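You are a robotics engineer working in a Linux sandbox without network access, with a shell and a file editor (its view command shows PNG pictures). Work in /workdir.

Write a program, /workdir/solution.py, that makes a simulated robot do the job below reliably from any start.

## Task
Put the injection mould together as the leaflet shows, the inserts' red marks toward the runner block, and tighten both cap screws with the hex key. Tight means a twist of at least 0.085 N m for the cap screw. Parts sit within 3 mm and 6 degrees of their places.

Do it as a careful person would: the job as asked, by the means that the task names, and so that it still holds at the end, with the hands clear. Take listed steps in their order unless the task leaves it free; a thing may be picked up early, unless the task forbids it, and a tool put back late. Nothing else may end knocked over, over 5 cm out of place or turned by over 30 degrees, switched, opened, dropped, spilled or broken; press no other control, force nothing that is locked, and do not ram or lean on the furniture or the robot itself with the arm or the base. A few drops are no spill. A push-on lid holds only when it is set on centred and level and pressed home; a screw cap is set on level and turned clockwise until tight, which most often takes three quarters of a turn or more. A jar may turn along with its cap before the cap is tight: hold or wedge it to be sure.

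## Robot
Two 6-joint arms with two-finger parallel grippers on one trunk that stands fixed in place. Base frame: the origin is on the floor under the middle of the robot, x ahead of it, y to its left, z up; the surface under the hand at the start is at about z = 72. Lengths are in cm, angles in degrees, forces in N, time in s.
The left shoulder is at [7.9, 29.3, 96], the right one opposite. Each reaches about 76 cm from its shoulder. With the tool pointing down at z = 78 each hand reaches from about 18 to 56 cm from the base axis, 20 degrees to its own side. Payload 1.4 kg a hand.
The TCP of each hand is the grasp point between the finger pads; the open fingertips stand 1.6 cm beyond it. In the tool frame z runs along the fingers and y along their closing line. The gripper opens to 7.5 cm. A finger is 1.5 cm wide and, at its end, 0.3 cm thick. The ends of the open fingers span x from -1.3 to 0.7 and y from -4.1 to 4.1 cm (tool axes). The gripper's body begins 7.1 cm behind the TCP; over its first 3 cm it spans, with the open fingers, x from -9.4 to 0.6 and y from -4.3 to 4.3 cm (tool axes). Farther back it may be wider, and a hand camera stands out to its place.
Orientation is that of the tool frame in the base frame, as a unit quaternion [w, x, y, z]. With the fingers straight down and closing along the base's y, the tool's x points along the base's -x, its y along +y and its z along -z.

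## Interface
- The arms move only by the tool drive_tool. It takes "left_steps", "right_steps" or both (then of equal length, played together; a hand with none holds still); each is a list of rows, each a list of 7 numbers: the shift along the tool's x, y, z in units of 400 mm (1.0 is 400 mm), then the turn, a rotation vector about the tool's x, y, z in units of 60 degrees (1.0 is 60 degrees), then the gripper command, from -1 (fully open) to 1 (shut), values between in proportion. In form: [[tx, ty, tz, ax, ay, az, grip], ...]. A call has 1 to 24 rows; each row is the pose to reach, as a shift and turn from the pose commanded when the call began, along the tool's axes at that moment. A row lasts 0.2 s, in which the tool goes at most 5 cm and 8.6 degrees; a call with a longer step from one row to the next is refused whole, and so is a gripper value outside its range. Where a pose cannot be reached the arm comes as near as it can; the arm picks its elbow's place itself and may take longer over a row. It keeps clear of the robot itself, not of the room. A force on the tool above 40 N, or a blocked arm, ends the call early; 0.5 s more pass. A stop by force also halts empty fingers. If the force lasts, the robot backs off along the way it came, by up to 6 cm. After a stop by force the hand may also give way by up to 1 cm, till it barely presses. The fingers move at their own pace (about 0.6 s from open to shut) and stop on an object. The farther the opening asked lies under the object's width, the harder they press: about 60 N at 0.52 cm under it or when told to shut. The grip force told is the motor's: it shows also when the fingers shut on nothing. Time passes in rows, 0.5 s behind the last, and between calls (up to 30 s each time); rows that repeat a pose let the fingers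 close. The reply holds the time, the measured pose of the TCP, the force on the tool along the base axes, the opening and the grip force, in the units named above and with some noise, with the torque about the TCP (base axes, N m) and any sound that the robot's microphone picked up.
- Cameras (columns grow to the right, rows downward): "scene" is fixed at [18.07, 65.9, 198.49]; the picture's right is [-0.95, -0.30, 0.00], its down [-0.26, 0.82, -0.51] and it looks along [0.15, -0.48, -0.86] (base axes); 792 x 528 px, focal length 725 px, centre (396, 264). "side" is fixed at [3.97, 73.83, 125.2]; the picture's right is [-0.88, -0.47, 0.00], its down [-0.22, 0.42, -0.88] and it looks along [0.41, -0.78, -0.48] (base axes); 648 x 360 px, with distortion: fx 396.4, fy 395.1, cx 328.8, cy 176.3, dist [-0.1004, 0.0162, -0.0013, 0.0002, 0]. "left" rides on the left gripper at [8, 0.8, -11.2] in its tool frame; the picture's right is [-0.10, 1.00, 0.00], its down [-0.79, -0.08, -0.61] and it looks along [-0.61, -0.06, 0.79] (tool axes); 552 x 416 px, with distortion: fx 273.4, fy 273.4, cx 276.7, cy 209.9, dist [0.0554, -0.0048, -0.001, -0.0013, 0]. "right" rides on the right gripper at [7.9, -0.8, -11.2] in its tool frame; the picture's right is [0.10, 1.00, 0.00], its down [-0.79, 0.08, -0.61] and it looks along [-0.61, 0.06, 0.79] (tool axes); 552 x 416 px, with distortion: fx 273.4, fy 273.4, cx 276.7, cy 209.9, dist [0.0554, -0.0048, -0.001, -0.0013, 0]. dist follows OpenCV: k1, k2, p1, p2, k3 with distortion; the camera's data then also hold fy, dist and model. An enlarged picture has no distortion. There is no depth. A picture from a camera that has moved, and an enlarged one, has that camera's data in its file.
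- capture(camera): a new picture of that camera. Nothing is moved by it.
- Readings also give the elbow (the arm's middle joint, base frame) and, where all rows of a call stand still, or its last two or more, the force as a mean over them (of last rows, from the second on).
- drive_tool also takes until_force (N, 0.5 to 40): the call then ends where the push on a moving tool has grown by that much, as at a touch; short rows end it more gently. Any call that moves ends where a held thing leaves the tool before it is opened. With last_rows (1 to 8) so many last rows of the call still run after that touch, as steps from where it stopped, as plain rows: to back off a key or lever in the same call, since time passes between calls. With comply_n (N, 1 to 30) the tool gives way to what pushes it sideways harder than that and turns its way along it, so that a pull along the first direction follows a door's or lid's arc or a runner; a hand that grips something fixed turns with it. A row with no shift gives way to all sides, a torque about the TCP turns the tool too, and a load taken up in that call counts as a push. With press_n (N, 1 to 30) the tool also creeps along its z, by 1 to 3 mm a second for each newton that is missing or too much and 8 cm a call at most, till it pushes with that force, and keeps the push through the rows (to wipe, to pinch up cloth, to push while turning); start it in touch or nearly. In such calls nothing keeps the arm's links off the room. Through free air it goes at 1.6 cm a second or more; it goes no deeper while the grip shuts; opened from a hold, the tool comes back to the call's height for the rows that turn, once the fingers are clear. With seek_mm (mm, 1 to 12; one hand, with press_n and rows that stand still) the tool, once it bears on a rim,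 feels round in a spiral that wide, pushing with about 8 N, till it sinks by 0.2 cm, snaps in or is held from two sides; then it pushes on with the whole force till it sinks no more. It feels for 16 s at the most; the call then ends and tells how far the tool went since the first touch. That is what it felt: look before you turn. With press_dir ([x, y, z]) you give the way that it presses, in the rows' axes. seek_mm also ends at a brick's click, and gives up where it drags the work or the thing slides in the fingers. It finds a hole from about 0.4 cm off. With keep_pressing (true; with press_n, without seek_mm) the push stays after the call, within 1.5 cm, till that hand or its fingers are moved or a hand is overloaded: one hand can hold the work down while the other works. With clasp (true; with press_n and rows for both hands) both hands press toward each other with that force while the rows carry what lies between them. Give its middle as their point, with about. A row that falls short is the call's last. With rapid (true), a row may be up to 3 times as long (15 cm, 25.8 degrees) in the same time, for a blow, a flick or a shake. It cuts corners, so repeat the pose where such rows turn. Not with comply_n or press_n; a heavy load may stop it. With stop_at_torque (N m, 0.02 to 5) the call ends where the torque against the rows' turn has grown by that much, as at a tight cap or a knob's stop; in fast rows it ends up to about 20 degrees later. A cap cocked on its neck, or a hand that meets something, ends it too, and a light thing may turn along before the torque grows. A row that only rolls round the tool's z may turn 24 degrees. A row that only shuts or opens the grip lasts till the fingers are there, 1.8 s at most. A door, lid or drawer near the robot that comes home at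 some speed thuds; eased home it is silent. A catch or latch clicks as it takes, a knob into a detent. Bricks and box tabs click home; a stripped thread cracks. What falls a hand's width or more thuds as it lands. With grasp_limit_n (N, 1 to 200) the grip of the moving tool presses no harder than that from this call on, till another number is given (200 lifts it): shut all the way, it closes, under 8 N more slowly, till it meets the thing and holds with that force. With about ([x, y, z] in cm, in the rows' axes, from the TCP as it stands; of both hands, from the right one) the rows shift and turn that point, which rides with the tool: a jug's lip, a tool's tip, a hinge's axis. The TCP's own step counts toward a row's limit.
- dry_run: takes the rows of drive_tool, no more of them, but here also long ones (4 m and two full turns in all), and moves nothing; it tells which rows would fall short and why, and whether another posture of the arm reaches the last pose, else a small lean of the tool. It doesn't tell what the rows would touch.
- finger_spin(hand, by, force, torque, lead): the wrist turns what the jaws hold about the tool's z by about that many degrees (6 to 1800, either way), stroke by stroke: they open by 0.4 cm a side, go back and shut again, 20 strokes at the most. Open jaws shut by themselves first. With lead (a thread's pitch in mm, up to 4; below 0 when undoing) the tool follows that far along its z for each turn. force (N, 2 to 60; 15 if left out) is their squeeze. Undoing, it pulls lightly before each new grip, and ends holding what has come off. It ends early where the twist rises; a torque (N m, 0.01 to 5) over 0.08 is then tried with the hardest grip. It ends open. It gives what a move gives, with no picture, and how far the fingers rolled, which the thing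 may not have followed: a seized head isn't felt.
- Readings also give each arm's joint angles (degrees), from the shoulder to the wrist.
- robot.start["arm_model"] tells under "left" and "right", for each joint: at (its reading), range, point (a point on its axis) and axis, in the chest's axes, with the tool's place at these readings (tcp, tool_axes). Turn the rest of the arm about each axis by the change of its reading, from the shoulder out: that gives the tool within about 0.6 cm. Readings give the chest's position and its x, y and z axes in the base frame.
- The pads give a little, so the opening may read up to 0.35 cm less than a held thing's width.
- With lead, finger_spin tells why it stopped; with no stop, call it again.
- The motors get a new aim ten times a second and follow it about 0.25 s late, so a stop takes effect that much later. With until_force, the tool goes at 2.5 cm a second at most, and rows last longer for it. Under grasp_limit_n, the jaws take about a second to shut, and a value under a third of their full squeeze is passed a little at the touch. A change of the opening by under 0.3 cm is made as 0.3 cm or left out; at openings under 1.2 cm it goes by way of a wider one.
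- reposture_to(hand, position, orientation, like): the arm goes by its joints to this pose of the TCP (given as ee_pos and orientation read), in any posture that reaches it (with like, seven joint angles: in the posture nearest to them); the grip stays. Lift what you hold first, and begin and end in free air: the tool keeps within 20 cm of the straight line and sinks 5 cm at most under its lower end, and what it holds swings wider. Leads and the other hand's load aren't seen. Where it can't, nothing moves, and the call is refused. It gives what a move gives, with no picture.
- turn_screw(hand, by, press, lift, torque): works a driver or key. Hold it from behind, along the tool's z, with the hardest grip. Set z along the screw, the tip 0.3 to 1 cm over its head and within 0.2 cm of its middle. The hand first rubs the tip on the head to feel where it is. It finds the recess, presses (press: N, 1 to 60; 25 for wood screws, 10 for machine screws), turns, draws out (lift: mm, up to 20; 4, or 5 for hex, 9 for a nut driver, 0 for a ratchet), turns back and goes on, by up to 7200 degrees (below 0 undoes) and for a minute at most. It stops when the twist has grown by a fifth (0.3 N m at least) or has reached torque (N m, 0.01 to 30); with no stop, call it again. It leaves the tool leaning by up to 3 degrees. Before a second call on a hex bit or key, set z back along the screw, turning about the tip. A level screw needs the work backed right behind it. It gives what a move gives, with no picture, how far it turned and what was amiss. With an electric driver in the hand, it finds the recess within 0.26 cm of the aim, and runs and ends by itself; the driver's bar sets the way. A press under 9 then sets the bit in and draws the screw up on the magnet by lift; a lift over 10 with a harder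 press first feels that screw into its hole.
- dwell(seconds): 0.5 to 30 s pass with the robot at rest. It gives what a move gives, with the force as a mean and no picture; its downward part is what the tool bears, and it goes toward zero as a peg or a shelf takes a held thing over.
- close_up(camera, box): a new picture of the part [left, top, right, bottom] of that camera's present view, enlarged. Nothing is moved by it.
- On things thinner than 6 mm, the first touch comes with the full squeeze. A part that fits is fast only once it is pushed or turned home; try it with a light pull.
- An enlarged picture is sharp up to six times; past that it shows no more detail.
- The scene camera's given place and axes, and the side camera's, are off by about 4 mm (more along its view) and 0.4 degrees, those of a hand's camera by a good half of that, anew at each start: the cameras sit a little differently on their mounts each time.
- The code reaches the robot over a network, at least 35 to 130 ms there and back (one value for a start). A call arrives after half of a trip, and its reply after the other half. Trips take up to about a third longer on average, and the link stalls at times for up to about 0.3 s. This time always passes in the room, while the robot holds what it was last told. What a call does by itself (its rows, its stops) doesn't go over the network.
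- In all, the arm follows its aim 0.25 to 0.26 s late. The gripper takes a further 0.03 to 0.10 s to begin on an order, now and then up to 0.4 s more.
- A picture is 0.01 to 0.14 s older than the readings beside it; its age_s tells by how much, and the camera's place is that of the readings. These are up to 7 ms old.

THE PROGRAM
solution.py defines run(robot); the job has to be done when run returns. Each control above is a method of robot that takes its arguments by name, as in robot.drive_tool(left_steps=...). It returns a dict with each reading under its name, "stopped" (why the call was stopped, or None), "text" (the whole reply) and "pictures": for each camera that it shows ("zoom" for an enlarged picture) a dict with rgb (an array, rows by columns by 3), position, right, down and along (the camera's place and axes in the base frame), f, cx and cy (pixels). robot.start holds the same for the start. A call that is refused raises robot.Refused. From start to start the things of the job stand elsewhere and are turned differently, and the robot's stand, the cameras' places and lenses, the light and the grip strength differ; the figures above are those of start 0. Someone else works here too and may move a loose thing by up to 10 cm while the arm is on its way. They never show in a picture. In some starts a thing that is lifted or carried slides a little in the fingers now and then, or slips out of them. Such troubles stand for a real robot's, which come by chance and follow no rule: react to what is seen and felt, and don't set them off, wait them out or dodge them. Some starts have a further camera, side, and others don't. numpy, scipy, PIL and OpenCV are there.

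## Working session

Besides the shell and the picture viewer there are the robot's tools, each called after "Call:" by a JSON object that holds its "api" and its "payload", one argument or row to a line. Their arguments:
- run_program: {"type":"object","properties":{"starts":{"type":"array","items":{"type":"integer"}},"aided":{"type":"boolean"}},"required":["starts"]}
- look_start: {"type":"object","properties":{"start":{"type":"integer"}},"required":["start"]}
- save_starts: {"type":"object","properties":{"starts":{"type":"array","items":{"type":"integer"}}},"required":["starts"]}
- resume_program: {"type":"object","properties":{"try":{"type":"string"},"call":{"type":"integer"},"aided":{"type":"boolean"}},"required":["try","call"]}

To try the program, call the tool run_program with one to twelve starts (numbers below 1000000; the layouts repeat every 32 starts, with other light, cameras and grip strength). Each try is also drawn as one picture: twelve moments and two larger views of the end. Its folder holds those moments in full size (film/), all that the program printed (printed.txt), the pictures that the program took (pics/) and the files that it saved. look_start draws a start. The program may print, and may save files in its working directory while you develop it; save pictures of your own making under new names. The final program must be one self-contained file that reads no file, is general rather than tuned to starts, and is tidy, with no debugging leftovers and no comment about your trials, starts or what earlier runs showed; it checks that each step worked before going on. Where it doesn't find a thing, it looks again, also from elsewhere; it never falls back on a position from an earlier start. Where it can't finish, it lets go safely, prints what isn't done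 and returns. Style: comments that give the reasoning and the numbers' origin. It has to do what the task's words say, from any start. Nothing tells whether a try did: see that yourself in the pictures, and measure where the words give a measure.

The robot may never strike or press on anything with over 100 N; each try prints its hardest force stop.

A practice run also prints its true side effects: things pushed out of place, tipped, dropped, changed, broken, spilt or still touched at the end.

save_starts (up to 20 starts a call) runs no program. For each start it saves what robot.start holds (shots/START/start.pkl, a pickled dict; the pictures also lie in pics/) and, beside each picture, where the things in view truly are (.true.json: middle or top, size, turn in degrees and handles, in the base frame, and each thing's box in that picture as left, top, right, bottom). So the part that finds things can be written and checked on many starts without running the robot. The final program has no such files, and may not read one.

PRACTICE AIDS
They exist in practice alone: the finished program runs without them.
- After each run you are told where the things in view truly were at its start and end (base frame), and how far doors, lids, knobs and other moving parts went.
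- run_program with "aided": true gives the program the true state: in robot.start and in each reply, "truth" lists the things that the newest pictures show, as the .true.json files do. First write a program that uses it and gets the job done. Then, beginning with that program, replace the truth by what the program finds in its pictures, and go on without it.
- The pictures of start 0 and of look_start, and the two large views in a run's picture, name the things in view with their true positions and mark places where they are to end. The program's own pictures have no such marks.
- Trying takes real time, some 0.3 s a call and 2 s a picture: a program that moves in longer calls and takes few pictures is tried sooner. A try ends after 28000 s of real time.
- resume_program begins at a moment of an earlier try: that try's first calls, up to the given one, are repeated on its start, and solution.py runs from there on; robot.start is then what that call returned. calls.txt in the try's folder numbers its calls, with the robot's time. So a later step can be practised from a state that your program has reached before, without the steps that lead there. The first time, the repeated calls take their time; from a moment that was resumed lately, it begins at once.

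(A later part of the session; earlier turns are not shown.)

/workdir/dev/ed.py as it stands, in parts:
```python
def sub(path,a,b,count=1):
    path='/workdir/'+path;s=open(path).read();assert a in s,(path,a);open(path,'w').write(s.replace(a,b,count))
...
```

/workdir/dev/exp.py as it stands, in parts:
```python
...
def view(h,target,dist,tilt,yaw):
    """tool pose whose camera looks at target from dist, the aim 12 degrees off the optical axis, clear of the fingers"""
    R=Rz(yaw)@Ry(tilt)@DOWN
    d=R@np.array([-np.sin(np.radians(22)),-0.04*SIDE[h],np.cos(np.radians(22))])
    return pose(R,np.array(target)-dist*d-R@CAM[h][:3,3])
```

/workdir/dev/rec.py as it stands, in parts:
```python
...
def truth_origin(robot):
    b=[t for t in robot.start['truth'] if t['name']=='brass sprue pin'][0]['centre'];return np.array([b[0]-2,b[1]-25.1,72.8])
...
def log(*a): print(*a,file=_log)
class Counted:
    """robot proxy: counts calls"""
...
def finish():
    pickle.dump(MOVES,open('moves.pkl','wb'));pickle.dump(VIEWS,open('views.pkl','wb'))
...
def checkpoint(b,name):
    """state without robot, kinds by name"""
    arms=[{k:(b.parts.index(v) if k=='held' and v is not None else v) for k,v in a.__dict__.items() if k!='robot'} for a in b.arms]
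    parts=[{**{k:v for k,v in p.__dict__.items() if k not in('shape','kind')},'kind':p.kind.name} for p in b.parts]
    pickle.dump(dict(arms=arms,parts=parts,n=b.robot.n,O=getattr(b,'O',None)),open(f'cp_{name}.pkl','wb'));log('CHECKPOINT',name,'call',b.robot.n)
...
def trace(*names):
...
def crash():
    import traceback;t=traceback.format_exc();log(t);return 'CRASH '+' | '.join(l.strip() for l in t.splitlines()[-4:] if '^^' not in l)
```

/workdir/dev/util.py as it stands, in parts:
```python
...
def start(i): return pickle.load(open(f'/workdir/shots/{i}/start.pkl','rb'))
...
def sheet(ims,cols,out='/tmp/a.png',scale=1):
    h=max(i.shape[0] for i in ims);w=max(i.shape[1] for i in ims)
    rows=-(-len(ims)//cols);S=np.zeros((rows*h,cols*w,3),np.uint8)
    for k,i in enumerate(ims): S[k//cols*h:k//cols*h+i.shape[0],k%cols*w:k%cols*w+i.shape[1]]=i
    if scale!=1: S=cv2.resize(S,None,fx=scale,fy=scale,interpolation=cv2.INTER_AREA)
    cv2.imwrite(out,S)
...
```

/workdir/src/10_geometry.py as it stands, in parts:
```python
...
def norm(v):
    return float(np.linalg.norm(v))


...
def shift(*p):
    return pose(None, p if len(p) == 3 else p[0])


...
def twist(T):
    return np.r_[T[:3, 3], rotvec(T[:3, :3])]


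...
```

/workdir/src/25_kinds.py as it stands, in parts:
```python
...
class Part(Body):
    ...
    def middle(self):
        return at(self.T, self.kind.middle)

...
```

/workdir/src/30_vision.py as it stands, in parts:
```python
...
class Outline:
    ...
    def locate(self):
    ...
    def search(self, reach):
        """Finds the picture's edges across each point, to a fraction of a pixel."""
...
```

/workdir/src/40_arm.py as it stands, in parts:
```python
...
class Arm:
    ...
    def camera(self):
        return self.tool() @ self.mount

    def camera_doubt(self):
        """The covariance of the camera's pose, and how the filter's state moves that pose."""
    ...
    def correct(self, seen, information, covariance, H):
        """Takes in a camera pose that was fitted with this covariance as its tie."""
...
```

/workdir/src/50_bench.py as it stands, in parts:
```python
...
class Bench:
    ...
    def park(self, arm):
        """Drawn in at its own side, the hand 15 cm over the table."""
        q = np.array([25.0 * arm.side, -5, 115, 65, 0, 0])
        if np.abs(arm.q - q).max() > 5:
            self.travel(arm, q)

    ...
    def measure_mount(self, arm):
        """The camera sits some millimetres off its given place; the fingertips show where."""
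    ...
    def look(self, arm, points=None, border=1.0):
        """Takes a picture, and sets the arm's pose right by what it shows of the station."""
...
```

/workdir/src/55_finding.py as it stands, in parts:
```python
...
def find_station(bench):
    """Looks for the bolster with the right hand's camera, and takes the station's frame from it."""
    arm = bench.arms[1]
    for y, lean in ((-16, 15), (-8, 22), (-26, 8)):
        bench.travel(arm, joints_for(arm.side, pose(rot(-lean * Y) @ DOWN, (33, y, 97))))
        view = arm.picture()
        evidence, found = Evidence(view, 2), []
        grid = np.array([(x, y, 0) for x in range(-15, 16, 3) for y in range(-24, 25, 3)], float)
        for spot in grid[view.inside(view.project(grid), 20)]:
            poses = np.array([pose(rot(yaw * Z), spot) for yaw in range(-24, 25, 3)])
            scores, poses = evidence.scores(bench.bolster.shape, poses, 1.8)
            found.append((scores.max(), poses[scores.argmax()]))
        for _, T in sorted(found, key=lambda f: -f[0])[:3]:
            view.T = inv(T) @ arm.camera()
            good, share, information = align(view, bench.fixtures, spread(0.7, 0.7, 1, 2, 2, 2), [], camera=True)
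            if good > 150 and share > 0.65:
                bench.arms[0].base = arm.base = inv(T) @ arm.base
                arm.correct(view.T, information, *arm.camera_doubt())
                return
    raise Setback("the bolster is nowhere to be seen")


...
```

```bash
cd /workdir && cat src/60_handling.py dev/rec.py dev/lib.py dev/ed.py dev/sh.py solution.py
```

```text
# ---------------------------------------------------------------- taking a part and putting it somewhere

def raised(T, rise=HOVER):
    return shift(0, 0, rise) @ T


def slide(arm, T, step=0.6, **options):
    return arm.follow(arm.line(T, step), **options)


def rise(arm, height=HOVER):
    slide(arm, raised(arm.tool(), height), 0.8)


def close_in(arm, T, locate, sideways, height):
    """Brings the pads to their place at T(), looking again after every step."""
    lag = np.zeros(3)
    for _ in range(8):
        miss = arm.miss(T(), PADS)
        if abs(miss[2]) > height or norm(miss[:2]) > 0.5 or abs(miss[3]) > 5:
            target = shift(lag) @ T()
            slide(arm, target)
            lag = 0.5 * lag + 0.6 * arm.miss(target, PADS)[:3]
        elif not arm.nudge(miss[[0, 1, 3]], arm.sweep(PADS)[[0, 1, 3]], (sideways, 2.0)):
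            return
        locate()


def take(bench, part, move):
    arm, G = move.arm, move.grasp.G
    part.T = move.begin
    arm.set_grip(move.opening[0])
    bench.go(arm, raised(part.T @ G))
    bench.look(arm)

    def locate(doubt=0.08):
        if not bench.track(arm.picture(part.points()), part, resting_doubt(part, doubt, 12 * doubt)):
            raise Setback(f"the {part.kind.name} isn't where it was")
    locate(0.35)
    # First to where the fingertips are just over the part, then down round it.
    over = part.points()[:, 2].max() + 0.45 - at(part.T @ G, [(0.6, 0, 1.6), (-0.5, 0, 1.6)])[:, 2].min()
    close_in(arm, lambda: raised(part.T @ G, over), locate, 0.15, 0.4)
    close_in(arm, lambda: part.T @ G, locate, 0.12, 0.13)
    arm.set_grip(0)
    if abs(arm.opening - move.grasp.width + 0.1) > 0.3:
        raise Setback(f"the fingers didn't close on the {part.kind.name}")
    # Closing centres the part and turns it square to the pads; the rest stays as it was seen.
    off = twist(inv(shift(PADS)) @ inv(arm.tool()) @ part.T @ G @ shift(PADS)) * (1, 0, 1, 0, 1, 0)
    arm.held, arm.held_width = part, arm.opening
    arm.grasp = arm.gripped = shift(PADS) @ from_twist(off) @ inv(shift(PADS)) @ inv(G)
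    rise(arm)
    if not bench.measure_grasp(arm, arm.picture(at(arm.tool() @ arm.grasp, part.kind.points), 0.8)):
        raise Setback(f"the {part.kind.name} isn't held as it should be")


def watch(bench, arm):
    """A picture that shows both the held part and what is under it."""
    if arm.opening < arm.held_width - 0.3:
        raise Setback(f"the {arm.held.kind.name} has left the fingers")
    points = at(arm.tool() @ arm.grasp, arm.held.kind.points)
    bench.measure_grasp(arm, bench.look(arm, np.r_[points, points - Z], 1.4))


def line_up(bench, arm, T, within):
    """Brings the held part to where the shoulder alone will lower it onto T, and tells how far that
    is. On a straight way down the joints break loose one after another, and the part strays by
    2 or 3 mm; a single joint's arc is slanted, but sure."""
    lag = np.zeros(3)
    for _ in range(18):
        foot, held = arm.grasp[:3, 3], arm.held
        sweep, miss = arm.sweep(foot), arm.miss(T @ inv(arm.grasp), foot)
        slant = sweep[:3, 1] / sweep[2, 1]
        landing = np.array([[1, 0, -slant[0], 0], [0, 1, -slant[1], 0], [0, 0, 0, 1]])
        gap = held.points()[:, 2].min() - T[2, 3]
        if gap < 0.08:
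            back_off(arm, 0.3 - gap)
        elif gap > 0.9 or norm((landing @ miss)[:2]) > 0.6 or angle_between(held.T[:3, 2], T[:3, 2]) > 2.5:
            target = shift(0.45 * slant + lag) @ T @ inv(arm.grasp)
            if gap < 0.6:
                back_off(arm, 0.9 - gap)
            slide(arm, target)
            lag = 0.5 * lag + 0.6 * arm.miss(target, foot)[:3]
        elif not arm.nudge(landing @ miss, landing @ sweep, within):
            break
        watch(bench, arm)
    return -miss[2]


def shaken(arm, aims, size, roll=0.0):
    """The aims with a circling of the wrist laid over them, by so many degrees more than its friction."""
    phase = np.arange(len(aims))[:, None] * np.pi / 4 - (0, np.pi / 2, 0)
    circling = np.clip(1.42 * np.cos(phase * (1, 1, 1.5)), -1, 1) * (arm.friction()[3:] + np.c_[size]) * (1, 1, roll)
    return aims + np.pad(circling, ((0, 0), (3, 0)))


def shoulder_aims(arm, rise):
    """Aims with which the shoulder alone raises the fingertips so far."""
    step = rise / arm.sweep(PADS)[2, 1]
    return arm.q + np.outer(np.sign(step) * arm.friction()[1] + step * np.array([0.3, 0.6, 1, 1]), np.eye(6)[1])


def bracing(arm, force):
    """How far the joints' aims have to lie beyond them to press the held part's foot down with a force."""
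    return -force * arm.sweep(arm.grasp[:3, 3])[2] / RAD / 100 * STIFFNESS


STIFFNESS = np.array([0.72, 0.72, 0.72, 5.7, 5.7, 5.7])


def dip(arm, gap, force=3.0, shake=None, roll=0.0, brace=1.0, rows=16):
    """Lowers the held part across a gap by the shoulder alone, and presses it down."""
    push = bracing(arm, force)
    aims = shoulder_aims(arm, -gap - 0.1)
    last = aims[-1] + push * (0, 1, brace, brace, brace, 0)
    aims = np.r_[aims[:3], [last]]
    if shake:
        aims = np.r_[aims, shaken(arm, np.tile(last, (rows, 1)), np.linspace(*shake, rows), roll), [last]]
    arm.drive(aims)


def back_off(arm, height):
    """Up by the shoulder alone. It breaks loose in steps of some millimetres, or not at once."""
    begin = arm.tool()[2, 3]
    for more in (0, 0.15, 0.3, 0.5):
        left = height - (arm.tool()[2, 3] - begin)
        if left > 0.4 * height:
            arm.drive(shoulder_aims(arm, left + more))


def press_down(arm, T, roll):
    """Lowers the held part along its guide to a little under T, shaking it so that it can't wedge."""
    path = arm.line(raised(T, -0.5) @ inv(arm.grasp), 0.2)
    aims = np.r_[path, np.tile(path[-1], (6, 1))] + np.sign(path[-1] - arm.q) * arm.friction() * (0, 1, 1, 0, 0, 0)
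    arm.drive([*shaken(arm, aims, np.full(len(aims), 0.1), roll), aims[-1]])


def let_go(arm, opening):
    part, arm.held = arm.held, None
    part.T = arm.tool() @ arm.grasp
    arm.drive([arm.q])
    arm.set_grip(opening)
    rise(arm)


def seat(bench, arm, goal, rims):
    """Lowers the held part into its place, past the rims: the heights over that place at which it can catch."""
    part = arm.held
    roll = 0.0 if part.kind.round else 1.0
    within = (0.05, 3.0 if part.kind.round else min(0.35, 2.5 / part.kind.radius))
    misses = presses = 0
    watch(bench, arm)
    while misses < 6:
        height = part.T[2, 3] - goal[2, 3]
        ahead = [rim for rim in rims if rim < height + 0.15]
        if height < (0.1, 0.15, 0.2, 0.3)[presses]:
            return
        if ahead:
            # Should the pictures mislead a little, later tries aim to all sides of the place.
            aside = 0.07 * (misses > 1) * (rot(110 * misses * Z) @ X)
            dip(arm, line_up(bench, arm, shift(aside) @ raised(goal, ahead[0]), within), 3, (0.1, 0.8), roll)
        elif presses < 3:
            press_down(arm, goal, roll)
            presses += 1
        else:
            rise(arm, rims[0] + 1.2 - height)
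            misses, presses = misses + 1, 0
        watch(bench, arm)
        misses += bool(ahead) and part.T[2, 3] - goal[2, 3] > ahead[0] - 0.15
    raise Setback(f"the {part.kind.name} doesn't go in")


def fit_in(bench, move, rims):
    arm, part, goal = move.arm, move.arm.held, move.end
    bench.go(arm, raised(goal, rims[0] + 2) @ inv(arm.grasp))
    bench.look(arm)
    seat(bench, arm, goal, rims)
    let_go(arm, move.opening[1])
    bench.look(arm)
    part.T = goal
    if not bench.track(bench.look(arm, part.points(), 1.5), part, spread(0.03, 0.03, 0.2, 0.5, 0.5, 0.7)):
        raise Setback(f"the {part.kind.name} isn't in its place")
    part.fitted = True


def lay_down(bench, move):
    arm, part = move.arm, move.arm.held
    bench.go(arm, raised(move.end) @ inv(arm.grasp))
    bench.look(arm)
    if not bench.measure_grasp(arm, arm.picture(at(arm.tool() @ arm.grasp, part.kind.points), 0.8)):
        raise Setback(f"the {part.kind.name} has left the fingers")
    slide(arm, raised(move.end, 0.3) @ inv(arm.grasp))
    bench.look(arm)
    dip(arm, at(arm.tool() @ arm.grasp, part.kind.points)[:, 2].min(), 1.5)
    let_go(arm, move.opening[1])
    part.T = shift(*(part.T[:2, 3] - move.end[:2, 3]), 0) @ move.end
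    bench.look(arm)
    if not bench.track(arm.picture(part.points()), part, resting_doubt(part, 0.2, 4)):
        raise Setback(f"the {part.kind.name} didn't stay as it was laid")
# dev: helpers for experiments on the robot
from lib import *
import lib,os,types
def truth_origin(robot):
    b=[t for t in robot.start['truth'] if t['name']=='brass sprue pin'][0]['centre'];return np.array([b[0]-2,b[1]-25.1,72.8])
from t_plan import truth_parts,KINDS
_log=open('log.txt','w',buffering=1) if '/runs/' in os.getcwd() else sys.stdout
def log(*a): print(*a,file=_log)
class Counted:
    """robot proxy: counts calls"""
    def __init__(s,robot,n=0): s.r=robot;s.n=n;s.start=robot.start;s.Refused=robot.Refused;s.time=0
    def __getattr__(s,name):
        f=getattr(s.r,name)
        def g(**k):
            r=f(**k);s.n+=1;s.time=r.get('time',s.time);s.last=r
            if r.get('stopped'): log('    STOP',name,r['stopped'])
            return r
        return g
_n=[0];VIEWS=[];MOVES=[]
def snap(view,tag,extra=(),**meta):
    os.makedirs('dbg',exist_ok=True);_n[0]+=1
    im=draw(view,list(getattr(view,'outlines',[]))+list(extra));cv2.putText(im,f'{_n[0]} {tag}',(4,im.shape[0]-6),0,.45,(0,255,0),1,cv2.LINE_AA)
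    cv2.imwrite(f'dbg/{_n[0]:04d}_{tag.split()[0]}.jpg',im)
    if meta: VIEWS.append(dict(n=_n[0],T=view.T,call=getattr(view,'call',None),hiders=[h.T for h in view.hiders],**meta))
def _patch():
    look,track,jerk,follow,picture=Bench.look,Bench.track,Arm.jerk,Arm.follow,Arm.picture
    def picture2(arm,*a,**k):
        v=picture(arm,*a,**k);v.call=arm.robot.n;v.opening=arm.opening;v.arm=arm.name;return v
    def look2(b,arm,*a,**k):
        p=arm.tool()@shift(0,0,2);v=look(b,arm,*a,**k);v.look_outlines=getattr(v,'outlines',[]);v.outlines=[]
        n=sum(len(o.uv) for o in v.look_outlines);g=sum(o.good.sum() for o in v.look_outlines if hasattr(o,'good'))
        if not a: snap(v,f'look {v.located}',v.look_outlines,kind=None,ok=v.located,opening=arm.opening)
        log(f'  look {"" if a else "#%d"%_n[0]} {arm.name} t={b.robot.time} ok={v.located} {g}/{n}',twist(inv(p)@arm.tool()@shift(0,0,2)))
        return v
    def track2(b,view,part,doubt,*a,**k):
        T=part.T;ok=track(b,view,part,doubt,*a,**k);d=twist(inv(T)@part.T)
        snap(view,f'track {part.kind.name} {ok} {part.match:.2f}',getattr(view,'look_outlines',[]),kind=part.kind.name,P=part.T,ok=ok,match=part.match,opening=getattr(view,'opening',0),held=any(a.held is part for a in b.arms))
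        log(f'  track #{_n[0]} {part.kind.name} {ok} {part.match:.2f}/{part.seen}',d);return ok
    def jerk2(a,change):
        q=a.q;jerk(a,change);log('    jerk',change[-3:],'->',a.q-q)
    def follow2(a,path,**k):
        q=a.q;ff=np.sign(np.array(list(path))[-1]-q)*a.friction();r=follow(a,path,**k);path=np.array(list(path));t=a.tool(path[-1])
        MOVES.append((a.name,a.held.kind.name if a.held else None,q,path,a.q,0,ff-a.sag(a.q)))
        log('    follow',len(path),path[-1]-q,'err',a.q-path[-1],'tip',(a.tool()[:3,3]-t[:3,3]));return r
    Bench.look,Bench.track,Arm.jerk,Arm.follow,Arm.picture=look2,track2,jerk2,follow2,picture2
_patch()
def finish():
    pickle.dump(MOVES,open('moves.pkl','wb'));pickle.dump(VIEWS,open('views.pkl','wb'))
def aided_bench(robot):
    O=truth_origin(robot);b=Bench(Counted(robot))
    for a in b.arms: a.base=shift(-O)
    b.parts=truth_parts(robot.start['truth'],O)
    for p in b.parts:
        if p.kind is BRASS: p.T=shift(2,25.1,.4)
        if p.kind is PILLAR: p.T=shift(*min(PILLAR_RACK_HOLES,key=lambda h:abs(h[1]-p.T[1,3])),.4)
        if p.kind is BUSH: p.T=shift(-7.5,-30.5,1.17)
    for a in b.arms: b.park(a)
    for a in b.arms: log('mount',b.measure_mount(a),twist(a.mount));b.look(a)
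    b.O=O;return b,O
def checkpoint(b,name):
    """state without robot, kinds by name"""
    arms=[{k:(b.parts.index(v) if k=='held' and v is not None else v) for k,v in a.__dict__.items() if k!='robot'} for a in b.arms]
    parts=[{**{k:v for k,v in p.__dict__.items() if k not in('shape','kind')},'kind':p.kind.name} for p in b.parts]
    pickle.dump(dict(arms=arms,parts=parts,n=b.robot.n,O=getattr(b,'O',None)),open(f'cp_{name}.pkl','wb'));log('CHECKPOINT',name,'call',b.robot.n)
def restore(robot,run,name):
    d=pickle.load(open(f'/workdir/runs/{run}/cp_{name}.pkl','rb'));c=Counted(robot,d['n']);c.start=start(0);b=Bench(c);b.O=d['O']
    kinds={k.name:k for k in lib.__dict__.values() if isinstance(k,Kind)}
    b.parts=[]
    for p in d['parts']:
        q=Part(kinds[p.pop('kind')]);q.__dict__.update(p);b.parts.append(q)
    for a,s in zip(b.arms,d['arms']):
        a.__dict__.update(s)
        if a.held is not None: a.held=b.parts[a.held]
    return b
def trace(*names):
    for n in names:
        def w(fn,n):
            def g(*a,**k):
                log('>',n,*[x.kind.name for x in a if isinstance(x,Part)]);r=fn(*a,**k)
                arm=[x for x in a if isinstance(x,Arm)]
                if arm and arm[0].held is not None: T=arm[0].tool()@arm[0].grasp;log('<',n,T[:3,3],rotvec(swing(Z,T[:3,2]))[:2],round(heading(T[:3,0]),1),arm[0].reply[arm[0].name+'_force'],'t',arm[0].reply['time'])
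                return r
            return g
        f=w(getattr(lib,n),n);setattr(lib,n,f);globals()[n]=f
def crash():
    import traceback;t=traceback.format_exc();log(t);return 'CRASH '+' | '.join(l.strip() for l in t.splitlines()[-4:] if '^^' not in l)
# dev: load the source parts as one module
import glob,sys,pickle,json,time
sys.path.insert(0,'/workdir/dev')
for _f in sorted(glob.glob('/workdir/src/*.py')):
    exec(compile(open(_f).read(),_f,'exec'),globals())
from util import sheet,plot,origin,truth,start
np.set_printoptions(precision=2,suppress=True,linewidth=170)
def draw(view,outlines=None,k=1,gamma=0.8):
    im=(255*(view.rgb[:,:,::-1]/255.)**gamma).astype(np.uint8).copy()
    if k!=1: im=cv2.resize(im,None,fx=k,fy=k,interpolation=cv2.INTER_CUBIC)
    for o in (outlines if outlines is not None else getattr(view,'outlines',[])):
        o.locate();good=getattr(o,'good',np.ones(len(o.uv),bool))
        for p,g in zip(o.uv,good): cv2.circle(im,tuple(np.round(((p+.5)*k-.5)*16).astype(int)),14,(0,255,255) if g else (0,0,255),-1,cv2.LINE_AA,4)
    return im
def rectify(view,T,z,x,y,res=60):
    xs=np.arange(x[0],x[1],1/res);ys=np.arange(y[0],y[1],1/res)
    P=np.stack(np.meshgrid(xs,ys),-1).reshape(-1,2);P=np.c_[P,np.full(len(P),z)]
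    uv=view.project(at(T,P)).reshape(len(ys),len(xs),2).astype(np.float32)
    im=cv2.remap(view.rgb[:,:,::-1].copy(),uv[...,0],uv[...,1],cv2.INTER_CUBIC)
    for a in range(int(np.ceil(x[0])),int(x[1])+1):
        for b in range(int(np.ceil(y[0])),int(y[1])+1):
            p=(int(round((a-x[0])*res)),int(round((b-y[0])*res)));cv2.drawMarker(im,p,(0,0,255) if a and b else (255,0,0),cv2.MARKER_CROSS,5)
    return im
def sub(path,a,b,count=1):
    path='/workdir/'+path;s=open(path).read();assert a in s,(path,a);open(path,'w').write(s.replace(a,b,count))
def between(path,a,b,new):
    """replace from the start of a up to (not including) b; b=None: to the end"""
    path='/workdir/'+path;s=open(path).read();i=s.index(a);j=len(s) if b is None else s.index(b,i+1);open(path,'w').write(s[:i]+new+s[j:])
import sys,glob,cv2
from util import sheet
d=sys.argv[1];fs=sorted(glob.glob(f'/workdir/runs/{d}/dbg/*.jpg'))
ids=[]
for a in sys.argv[2:]:
    if '-' in a: x,y=a.split('-');ids+=range(int(x),int(y)+1)
    else: ids.append(int(a))
ims=[cv2.imread(f) for i in ids for f in fs if f.split('/')[-1].startswith('%04d'%i)]
sheet(ims,3 if len(ims)>4 else 2,scale=1 if len(ims)<=6 else .85)
import sys; sys.path.insert(0,'/workdir/dev')
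import rec;from rec import *
rec.trace('take','fit_in','lay_down','line_up','dip','back_off','press_down','let_go','watch');from rec import *
S=dict(A=(4,(.3,.3),1,0,16),B=(3,(.1,.8),1,1,16),C=(1.5,(.1,.6),1,1,16),D=(3,None,1,1,16),E=(3,(.3,1.4),1,1,16))
def trials(b,move,rims):
    arm,part,goal=move.arm,move.arm.held,move.end;rng=np.random.default_rng(1)
    b.go(arm,raised(goal,rims[0]+2)@inv(arm.grasp));b.look(arm);res={k:[] for k in S}
    watch(b,arm)
    for rep in range(4):
      for k in S:
        if part.T[2,3]-goal[2,3]>rims[0]-.15 and len(rims)>1:
            dip(arm,line_up(b,arm,raised(goal,rims[0]),(.05,.35)),*S['B']);watch(b,arm)
        off=rot(rep*90*Z)@X*.08
        gap=line_up(b,arm,shift(off)@raised(goal,rims[-1]),(.05,.35));dip(arm,gap,*S[k]);watch(b,arm)
        d=part.T[:3,3]-goal[:3,3];ok=d[2]<rims[-1]-.2
        res[k].append('ok' if ok else '(%.2f,%.2f)'%tuple(d[:2]-off[:2]));log('TRIAL',k,off,ok,d)
        rise(arm,rims[-1]+.6-d[2]);watch(b,arm)
    print(part.kind.name,arm.name,' '.join(k+':'+','.join(v) for k,v in res.items()))
    seat(b,arm,goal,rims);let_go(arm,move.opening[1]);part.T=goal;part.fitted=True
def run(robot):
    b,O=aided_bench(robot)
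    steps=[(BRASS,shift(0,0,.5),[1.1]),(RUNNER,pose(rot(90*Z),(0,0,1.6)),[2.3,1.2])]+[(INSERT,pose(rot(90*s*Z),(0,3.6*s,1.6)),[1.2]) for s in(-1,)]
    out=''
    try:
      for kind,goal,guide in steps:
        t=b.robot.time
        part=[p for p in b.parts if p.kind is kind and not p.fitted][0];s=''
        while not part.fitted:
            move=plan_moves(b,part,goal)[0];s+=move.arm.name[0]
            take(b,part,move)
            if move.last: (fit_in if kind is BRASS else trials)(b,move,guide)
            else: lay_down(b,move)
    except Setback as e: out+=f'SETBACK {e}'
    except Exception: out+=crash()
    finally: finish();print(out)
```

```bash
cd /workdir && cat dev/t_plan.py dev/util.py && cat > solution.py <<'E'
import sys; sys.path.insert(0,'/workdir/dev')
import rec;from rec import *
rec.trace('detect','identify','look_toward','find_station');from rec import *
def run(robot):
    O=truth_origin(robot);b=Bench(Counted(robot));b.O=O;out=''
    try:
        find_station(b);log('base',twist(b.arms[1].base),-O)
        for a in b.arms: b.park(a)
        for a in b.arms: log('mount',b.measure_mount(a),twist(a.mount));b.look(a)
        t=b.robot.time;c=time.process_time()
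        search(b,lambda:all(p.T is not None for p in b.parts),np.zeros(3))
        out+=f'time {t} {b.robot.time} cpu {time.process_time()-c:.0f} missing {[p.kind.name for p in b.parts if p.T is None]}'
        for p in b.parts:
            if p.T is not None:
                tr=[np.array(x['centre'])-O for x in robot.start['truth'] if x['name'].startswith(p.kind.name[:6]) and 'centre' in x]
                log(p.kind.name,p.middle(),p.T[:3,2],min([norm(x-p.middle()) for x in tr],default=None))
        checkpoint(b,'survey')
    except Setback as e: out+=f'SETBACK {e}'
    except Exception: out+=crash()
    finally: finish();print(out)
E
```

```text
from lib import *
class R:
    def __init__(s,i): s.start=start(i)
    def capture(s,camera): return s.start
KINDS={k.name:k for k in(BRASS,CORE,PILLAR,RUNNER,INSERT,PLATE,SCREW,BUSH,RING)}
def truth_parts(tr,O):
    out=[]
    for t in tr:
        if t['name'] not in KINDS: continue
        k=KINDS[t['name']];Rm=rot(t['yaw']*Z)
        if k is PLATE: Rm=Rm@rot(90*Z)
        if t['tilt']>45: Rm=Rm@rot(90*Y)
        c=np.array(t['centre'])-O
        out.append(Part(k,pose(Rm,c)@shift(-k.middle)))
    return out
if __name__=='__main__':
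  for i in (0,1,9,15,18,21,23,26):
    b=Bench(R(i));O=origin(i)+[0,0,72.8]
    for a in b.arms: a.base=shift(-O)
    b.parts=truth_parts(truth(i),O);get=lambda k:[p for p in b.parts if p.kind is k]
    steps=[(get(BRASS)[0],shift(0,0,.4)),(get(RUNNER)[0],pose(rot(90*Z),(0,0,1.6)))]+[(p,pose(rot(90*s*Z),(0,3.6*s,1.6))) for p,s in zip(get(INSERT),(-1,1))]+[(p,shift(*h,2.8)) for p,h in zip(get(CORE),CORE_HOLES)]+[(p,shift(*h,.4)) for p,h in zip(get(PILLAR),PILLAR_HOLES)]+[(get(PLATE)[0],shift(0,0,4))]+[(p,shift(*h,3.8)) for p,h in zip(get(SCREW),SCREW_HOLES)]+[(get(BUSH)[0],shift(0,0,4)),(get(RING)[0],shift(0,0,5.4))]
    s=f'{i} {O[:2]} ';t=time.time()
    for p,g in steps:
        m=plan_moves(b,p,g);s+=p.kind.name.split()[0]+':'+('NONE' if m is None else '>'.join(x.arm.name[0]+str(round(angle_between(-Z,x.grasp.G[:3,2]))) for x in m))+' ';p.T=g
    print(s,round(time.time()-t,1))
import json,glob,pickle,numpy as np,cv2
def start(i): return pickle.load(open(f'/workdir/shots/{i}/start.pkl','rb'))
def truth(i):
    seen={}
    for f in glob.glob(f'/workdir/shots/{i}/pics/*.true.json'):
        for t in json.load(open(f))['things']: seen[(t['name'],tuple(t['centre']))]=t
    return list(seen.values())
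def origin(i):
    b=[t for t in truth(i) if t['name']=='brass sprue pin'][0]['centre']
    return np.array([b[0]-2.0,b[1]-25.1,0])   # nominal bolster centre
def Kof(p): return np.array([[p['f'],0,p['cx']],[0,p.get('fy',p['f']),p['cy']],[0,0,1.]])
def Rof(p): return np.array([p['right'],p['down'],p['along']],float)
def ray(p,uv):
    n=cv2.undistortPoints(np.float64(uv).reshape(-1,1,2),Kof(p),np.array(p.get('dist',[0.]*5),float)).reshape(-1,2)
    d=np.c_[n,np.ones(len(n))]@Rof(p); return d/np.linalg.norm(d,axis=1)[:,None]
def proj(p,X):
    c=(np.atleast_2d(X)-np.array(p['position']))@Rof(p).T
    return cv2.projectPoints(c,np.zeros(3),np.zeros(3),Kof(p),np.array(p.get('dist',[0.]*5),float))[0].reshape(-1,2)
def tri(rays):
    A=np.zeros((3,3));b=np.zeros(3)
    for o,d in rays:
        M=np.eye(3)-np.outer(d,d);A+=M;b+=M@o
    x=np.linalg.solve(A,b)
    return x,[round(float(np.linalg.norm(np.cross(x-o,d))),2) for o,d in rays]
def loadpic(path):
    p=json.load(open(path.replace('.png','.json'))); p['rgb']=cv2.imread(path)[:,:,::-1]; return p
def sheet(ims,cols,out='/tmp/a.png',scale=1):
    h=max(i.shape[0] for i in ims);w=max(i.shape[1] for i in ims)
    rows=-(-len(ims)//cols);S=np.zeros((rows*h,cols*w,3),np.uint8)
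    for k,i in enumerate(ims): S[k//cols*h:k//cols*h+i.shape[0],k%cols*w:k%cols*w+i.shape[1]]=i
    if scale!=1: S=cv2.resize(S,None,fx=scale,fy=scale,interpolation=cv2.INTER_AREA)
    cv2.imwrite(out,S)
COL=[(200,0,0),(0,0,220),(0,150,0),(0,140,255),(160,0,160),(120,120,0),(0,0,0),(128,128,128)]
def plot(series,title='',w=520,h=330,dots=True):
    im=np.full((h,w,3),255,np.uint8)
    X=np.concatenate([np.asarray(s[0],float) for s in series]);Y=np.concatenate([np.asarray(s[1],float) for s in series])
    x0,x1,y0,y1=X.min(),X.max()+1e-9,Y.min(),Y.max()+1e-9
    f=lambda x,y:(int(45+(x-x0)/(x1-x0)*(w-55)),int(h-22-(y-y0)/(y1-y0)*(h-42)))
    def ticks(a,b):
        s=10**np.floor(np.log10((b-a)/3));s*=[m for m in(1,2,5,10) if (b-a)/(s*m)<8][0];return np.arange(np.ceil(a/s)*s,b,s)
    for t in ticks(x0,x1): cv2.line(im,f(t,y0),f(t,y1),(225,)*3);cv2.putText(im,'%g'%round(t,4),(f(t,y0)[0]-8,h-6),0,0.38,(0,0,0))
    for t in ticks(y0,y1): cv2.line(im,f(x0,t),f(x1,t),(225,)*3);cv2.putText(im,'%g'%round(t,4),(2,f(x0,t)[1]+4),0,0.38,(0,0,0))
    for k,s in enumerate(series):
        P=[f(x,y) for x,y in zip(s[0],s[1])]
        if len(s)<3: cv2.polylines(im,[np.array(P)],False,COL[k%8],1,cv2.LINE_AA)
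        if dots: [cv2.circle(im,p,2,COL[k%8],-1) for p in P]
    cv2.putText(im,title,(50,13),0,0.45,(0,0,0));return im
```

Call:
{"api": "run_program", "payload": {
  "starts": [0],
  "aided": true
}}

```text
start 0: the program ran to its end; ended at 85 s after 99 calls; force stops 0; side effects: none; picture: runs/017_start0/film.png
truly, at the start (base frame, cm): guide pillar middle [49.0, 24.5, 76.0], turned -90.0 degrees; guide pillar middle [49.0, 20.0, 76.0], turned -90.0 degrees; guide pillar middle [49.0, 15.5, 76.0], turned -90.0 degrees; guide pillar middle [49.0, 11.0, 76.0], turned -90.0 degrees; brass sprue pin middle [41.5, 10.6, 74.9], turned -90.0 degrees; runner block middle [53.2, 7.0, 74.0], turned -175.0 degrees; cavity insert middle [34.0, 34.3, 73.2], turned -102.0 degrees; cavity insert middle [54.4, 21.2, 74.0], turned -73.0 degrees; core pin middle [30.2, 8.7, 74.1], turned 115.0 degrees; core pin middle [54.7, 30.9, 73.3], turned -41.0 degrees; core pin middle [31.3, 25.0, 74.1], turned -170.0 degrees; core pin middle [22.0, 5.7, 73.3], turned 125.0 degrees; mould plate middle [52.6, -28.0, 73.5], turned 85.0 degrees; sprue bush middle [32.0, -45.0, 75.4], turned -90.0 degrees; locating ring middle [28.1, -63.5, 72.5], turned 159.0 degrees; cap screw middle [54.1, -47.0, 73.2], turned 37.0 degrees
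truly, at the end (base frame, cm): guide pillar middle [49.0, 24.5, 76.0], turned -90.0 degrees; guide pillar middle [49.0, 20.0, 76.0], turned -90.0 degrees; guide pillar middle [49.0, 15.5, 76.0], turned -90.0 degrees; guide pillar middle [49.0, 11.0, 76.0], turned -90.0 degrees; brass sprue pin middle [41.5, 10.6, 74.9], turned -90.0 degrees; runner block middle [53.2, 7.0, 74.0], turned -175.0 degrees; cavity insert middle [34.0, 34.3, 73.2], turned -102.0 degrees; cavity insert middle [54.4, 21.2, 74.0], turned -73.0 degrees; core pin middle [30.2, 8.7, 74.1], turned 115.0 degrees; core pin middle [54.7, 30.9, 73.3], turned -41.0 degrees; core pin middle [31.3, 25.0, 74.1], turned -170.0 degrees; core pin middle [22.0, 5.7, 73.3], turned 125.0 degrees; mould plate middle [52.6, -28.0, 73.5], turned 85.0 degrees; sprue bush middle [32.0, -45.0, 75.4], turned -90.0 degrees; cap screw middle [54.1, -47.0, 73.2], turned 37.0 degrees; cap screw middle [23.0, -38.3, 72.8], turned 142.0 degrees
CRASH File "/workdir/src/30_vision.py", line 91, in locate | self.T = inv(view.T) @ self.body.T | ~~~~~~~~~~~~^~~~~~~~~~~~~ | ValueError: matmul: Input operand 1 does not have enough dimensions (has 0, gufunc core with signature (n?,k),(k,m?)->(n?,m?) requires 1)
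```

```bash
cd /workdir && tail -25 runs/017_start0/log.txt | cut -c1-200; grep -v follow runs/017_start0/log.txt | head -50 | cut -c1-150
```

```text
  File "/workdir/dev/rec.py", line 79, in g
    log('>',n,*[x.kind.name for x in a if isinstance(x,Part)]);r=fn(*a,**k)
                                                                 ~~^^^^^^^^
  File "/workdir/src/55_finding.py", line 199, in detect
    identify(bench, arm, at(T, kind.points), least)
    ~~~~~~~~^^^^^^^^^^^^^^^^^^^^^^^^^^^^^^^^^^^^^^^
  File "/workdir/dev/rec.py", line 79, in g
    log('>',n,*[x.kind.name for x in a if isinstance(x,Part)]);r=fn(*a,**k)
                                                                 ~~^^^^^^^^
  File "/workdir/src/55_finding.py", line 156, in identify
    if score > 0 and bench.track(view, part, resting_doubt(part, 0.15, 4, 0.15)):
                     ~~~~~~~~~~~^^^^^^^^^^^^^^^^^^^^^^^^^^^^^^^^^^^^^^^^^^^^^^^^
  File "/workdir/dev/rec.py", line 37, in track2
    snap(view,f'track {part.kind.name} {ok} {part.match:.2f}',getattr(view,'look_outlines',[]),kind=part.kind.name,P=part.T,ok=ok,match=part.match,opening=getattr(view,'opening',0),held=any(a.held is 
    ~~~~^^^^^^^^^^^^^^^^^^^^^^^^^^^^^^^^^^^^^^^^^^^^^^^^^^^^^^^^^^^^^^^^^^^^^^^^^^^^^^^^^^^^^^^^^^^^^^^^^^^^^^^^^^^^^^^^^^^^^^^^^^^^^^^^^^^^^^^^^^^^^^^^^^^^^^^^^^^^^^^^^^^^^^^^^^^^^^^^^^^^^^^^^^^^^^^^
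  File "/workdir/dev/rec.py", line 22, in snap
    im=draw(view,list(getattr(view,'outlines',[]))+list(extra));cv2.putText(im,f'{_n[0]} {tag}',(4,im.shape[0]-6),0,.45,(0,255,0),1,cv2.LINE_AA)
  File "/workdir/dev/lib.py", line 12, in draw
    o.locate();good=getattr(o,'good',np.ones(len(o.uv),bool))
    ~~~~~~~~^^
  File "/workdir/src/30_vision.py", line 91, in locate
    self.T = inv(view.T) @ self.body.T
             ~~~~~~~~~~~~^~~~~~~~~~~~~
ValueError: matmul: Input operand 1 does not have enough dimensions (has 0, gufunc core with signature (n?,k),(k,m?)->(n?,m?) requires 1)

> find_station
base [-37.3   17.3  -72.73   0.1    0.12  -6.21] [-39.5  14.5 -72.8]
mount False [  7.89   0.78 -11.29 -28.44 -31.33  91.77]
  look #1 left t=14.2 ok=True 292/348 [ 5.1   0.43 -0.34  1.76 -1.85 -6.06]
mount True [  7.84  -0.87 -10.92 -30.42 -27.73  81.06]
  look #2 right t=15.7 ok=True 460/533 [-2.23  0.9  -0.33  0.07  0.04 -0.08]
> look_toward
  look #3 right t=20.1 ok=True 547/644 [ 0.18  0.26 -0.03 -0.04 -0.28 -0.05]
> detect
  track #4 brass sprue pin True 0.95/106 [ 0.01  0.05 -0.02  0.04  0.18 -0.  ]
> identify
  track #5 mould plate True 0.88/360 [-0.06  0.03 -0.07 -0.16 -0.07  0.15]
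  track #6 mould plate True 0.87/362 [-0.03  0.02 -0.05 -0.23 -0.13  0.19]
  track #7 hex key True 0.51/99 [ 0.02 -0.1  -0.08 -0.63 -0.32  0.35]
  track #8 hex key False 0.42/125 [0. 0. 0. 0. 0. 0.]
  track #9 hex key False 0.41/126 [0. 0. 0. 0. 0. 0.]
  track #10 hex key True 0.64/75 [-0.15 -0.07  0.08 -0.57  1.53  0.2 ]
  track #11 hex key False 0.41/124 [0. 0. 0. 0. 0. 0.]
  track #12 hex key False 0.33/70 [0. 0. 0. 0. 0. 0.]
  track #13 cap screw False 0.29/45 [0. 0. 0. 0. 0. 0.]
> identify
> identify
> identify
  track #14 hex key False 0.33/70 [0. 0. 0. 0. 0. 0.]
  track #15 hex key False 0.33/70 [0. 0. 0. 0. 0. 0.]
  track #16 hex key False 0.33/70 [0. 0. 0. 0. 0. 0.]
  track #17 hex key False 0.33/70 [0. 0. 0. 0. 0. 0.]
  track #18 cap screw False 0.29/45 [0. 0. 0. 0. 0. 0.]
  track #19 cap screw False 0.29/45 [0. 0. 0. 0. 0. 0.]
> identify
  track #20 core pin True 0.94/96 [-0.07  0.09 -0.05  0.04  0.17 -4.36]
  track #21 core pin True 0.92/95 [-0.    0.02 -0.01  0.12  0.01 -0.02]
  track #22 core pin True 0.62/141 [ 0.1  -0.08  0.14 -4.37 -1.3  -0.01]
  track #23 core pin True 0.59/133 [ 0.03 -0.   -0.    0.01 -0.67 -0.  ]
  track #24 cap screw False 0.14/109 [0. 0. 0. 0. 0. 0.]
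  track #25 cap screw False 0.15/118 [0. 0. 0. 0. 0. 0.]
  track #26 core pin False 0.23/115 [0. 0. 0. 0. 0. 0.]
  track #27 core pin False 0.16/99 [0. 0. 0. 0. 0. 0.]
> identify
  track #28 cap screw True 0.54/162 [ 0.17  0.41  0.2   4.31 -0.04 -0.29]
  track #29 cap screw True 0.52/168 [-0.01  0.   -0.    0.08  0.19 -0.  ]
  track #30 cap screw True 0.52/161 [ 0.1  -0.47 -0.1  -4.23 -0.04  0.28]
  track #31 cap screw True 0.50/164 [ 0.    0.    0.01 -0.02  0.05  0.  ]
  track #32 hex key True 0.50/222 [-0.26 -0.18  0.05  0.03  1.28  0.13]
  track #33 hex key True 0.50/222 [ 0.01 -0.   -0.    0.02  0.01  0.04]
> look_toward
  look #34 right t=27.7 ok=True 425/449 [-0.23 -0.1  -0.01  0.14 -0.36  0.04]
> detect
> identify
  track #35 sprue bush False 0.14/412 [0. 0. 0. 0. 0. 0.]
```

```bash
cd /workdir && ./p - <<'E'
from ed import *
sub('dev/lib.py',"        o.locate();good=","        if o.body.T is not None: o.locate()\n        good=")
sub('src/55_finding.py',"""                bench.arms[0].base = arm.base = inv(T) @ arm.base
                arm.correct(view.T, information, *arm.camera_doubt())
""","""                # How much of the turn is the station's and how much the arm's error is left to the filter.
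                arm.base = shift(view.T[:3, 3] - arm.camera()[:3, 3]) @ arm.base
                arm.correct(view.T, information, *arm.camera_doubt())
                bench.arms[0].base = arm.base
""")
from lib import *
fs=sorted(glob.glob('/workdir/runs/017_start0/pics/*.png'));print([f.split('/')[-1] for f in fs[:12]])
ims=[cv2.imread(f) for f in fs if 'zoom' in f][:2]+[cv2.imread(glob.glob('/workdir/runs/017_start0/dbg/%04d*'%i)[0]) for i in (1,3,28,32)]
sheet(ims,3)
E
```

```text
['000_left.png', '000_right.png', '000_scene.png', '000_side.png', '003_right.png', '009_zoom.png', '011_left.png', '013_zoom.png', '014_right.png', '017_right.png', '018_zoom.png', '019_zoom.png']
```

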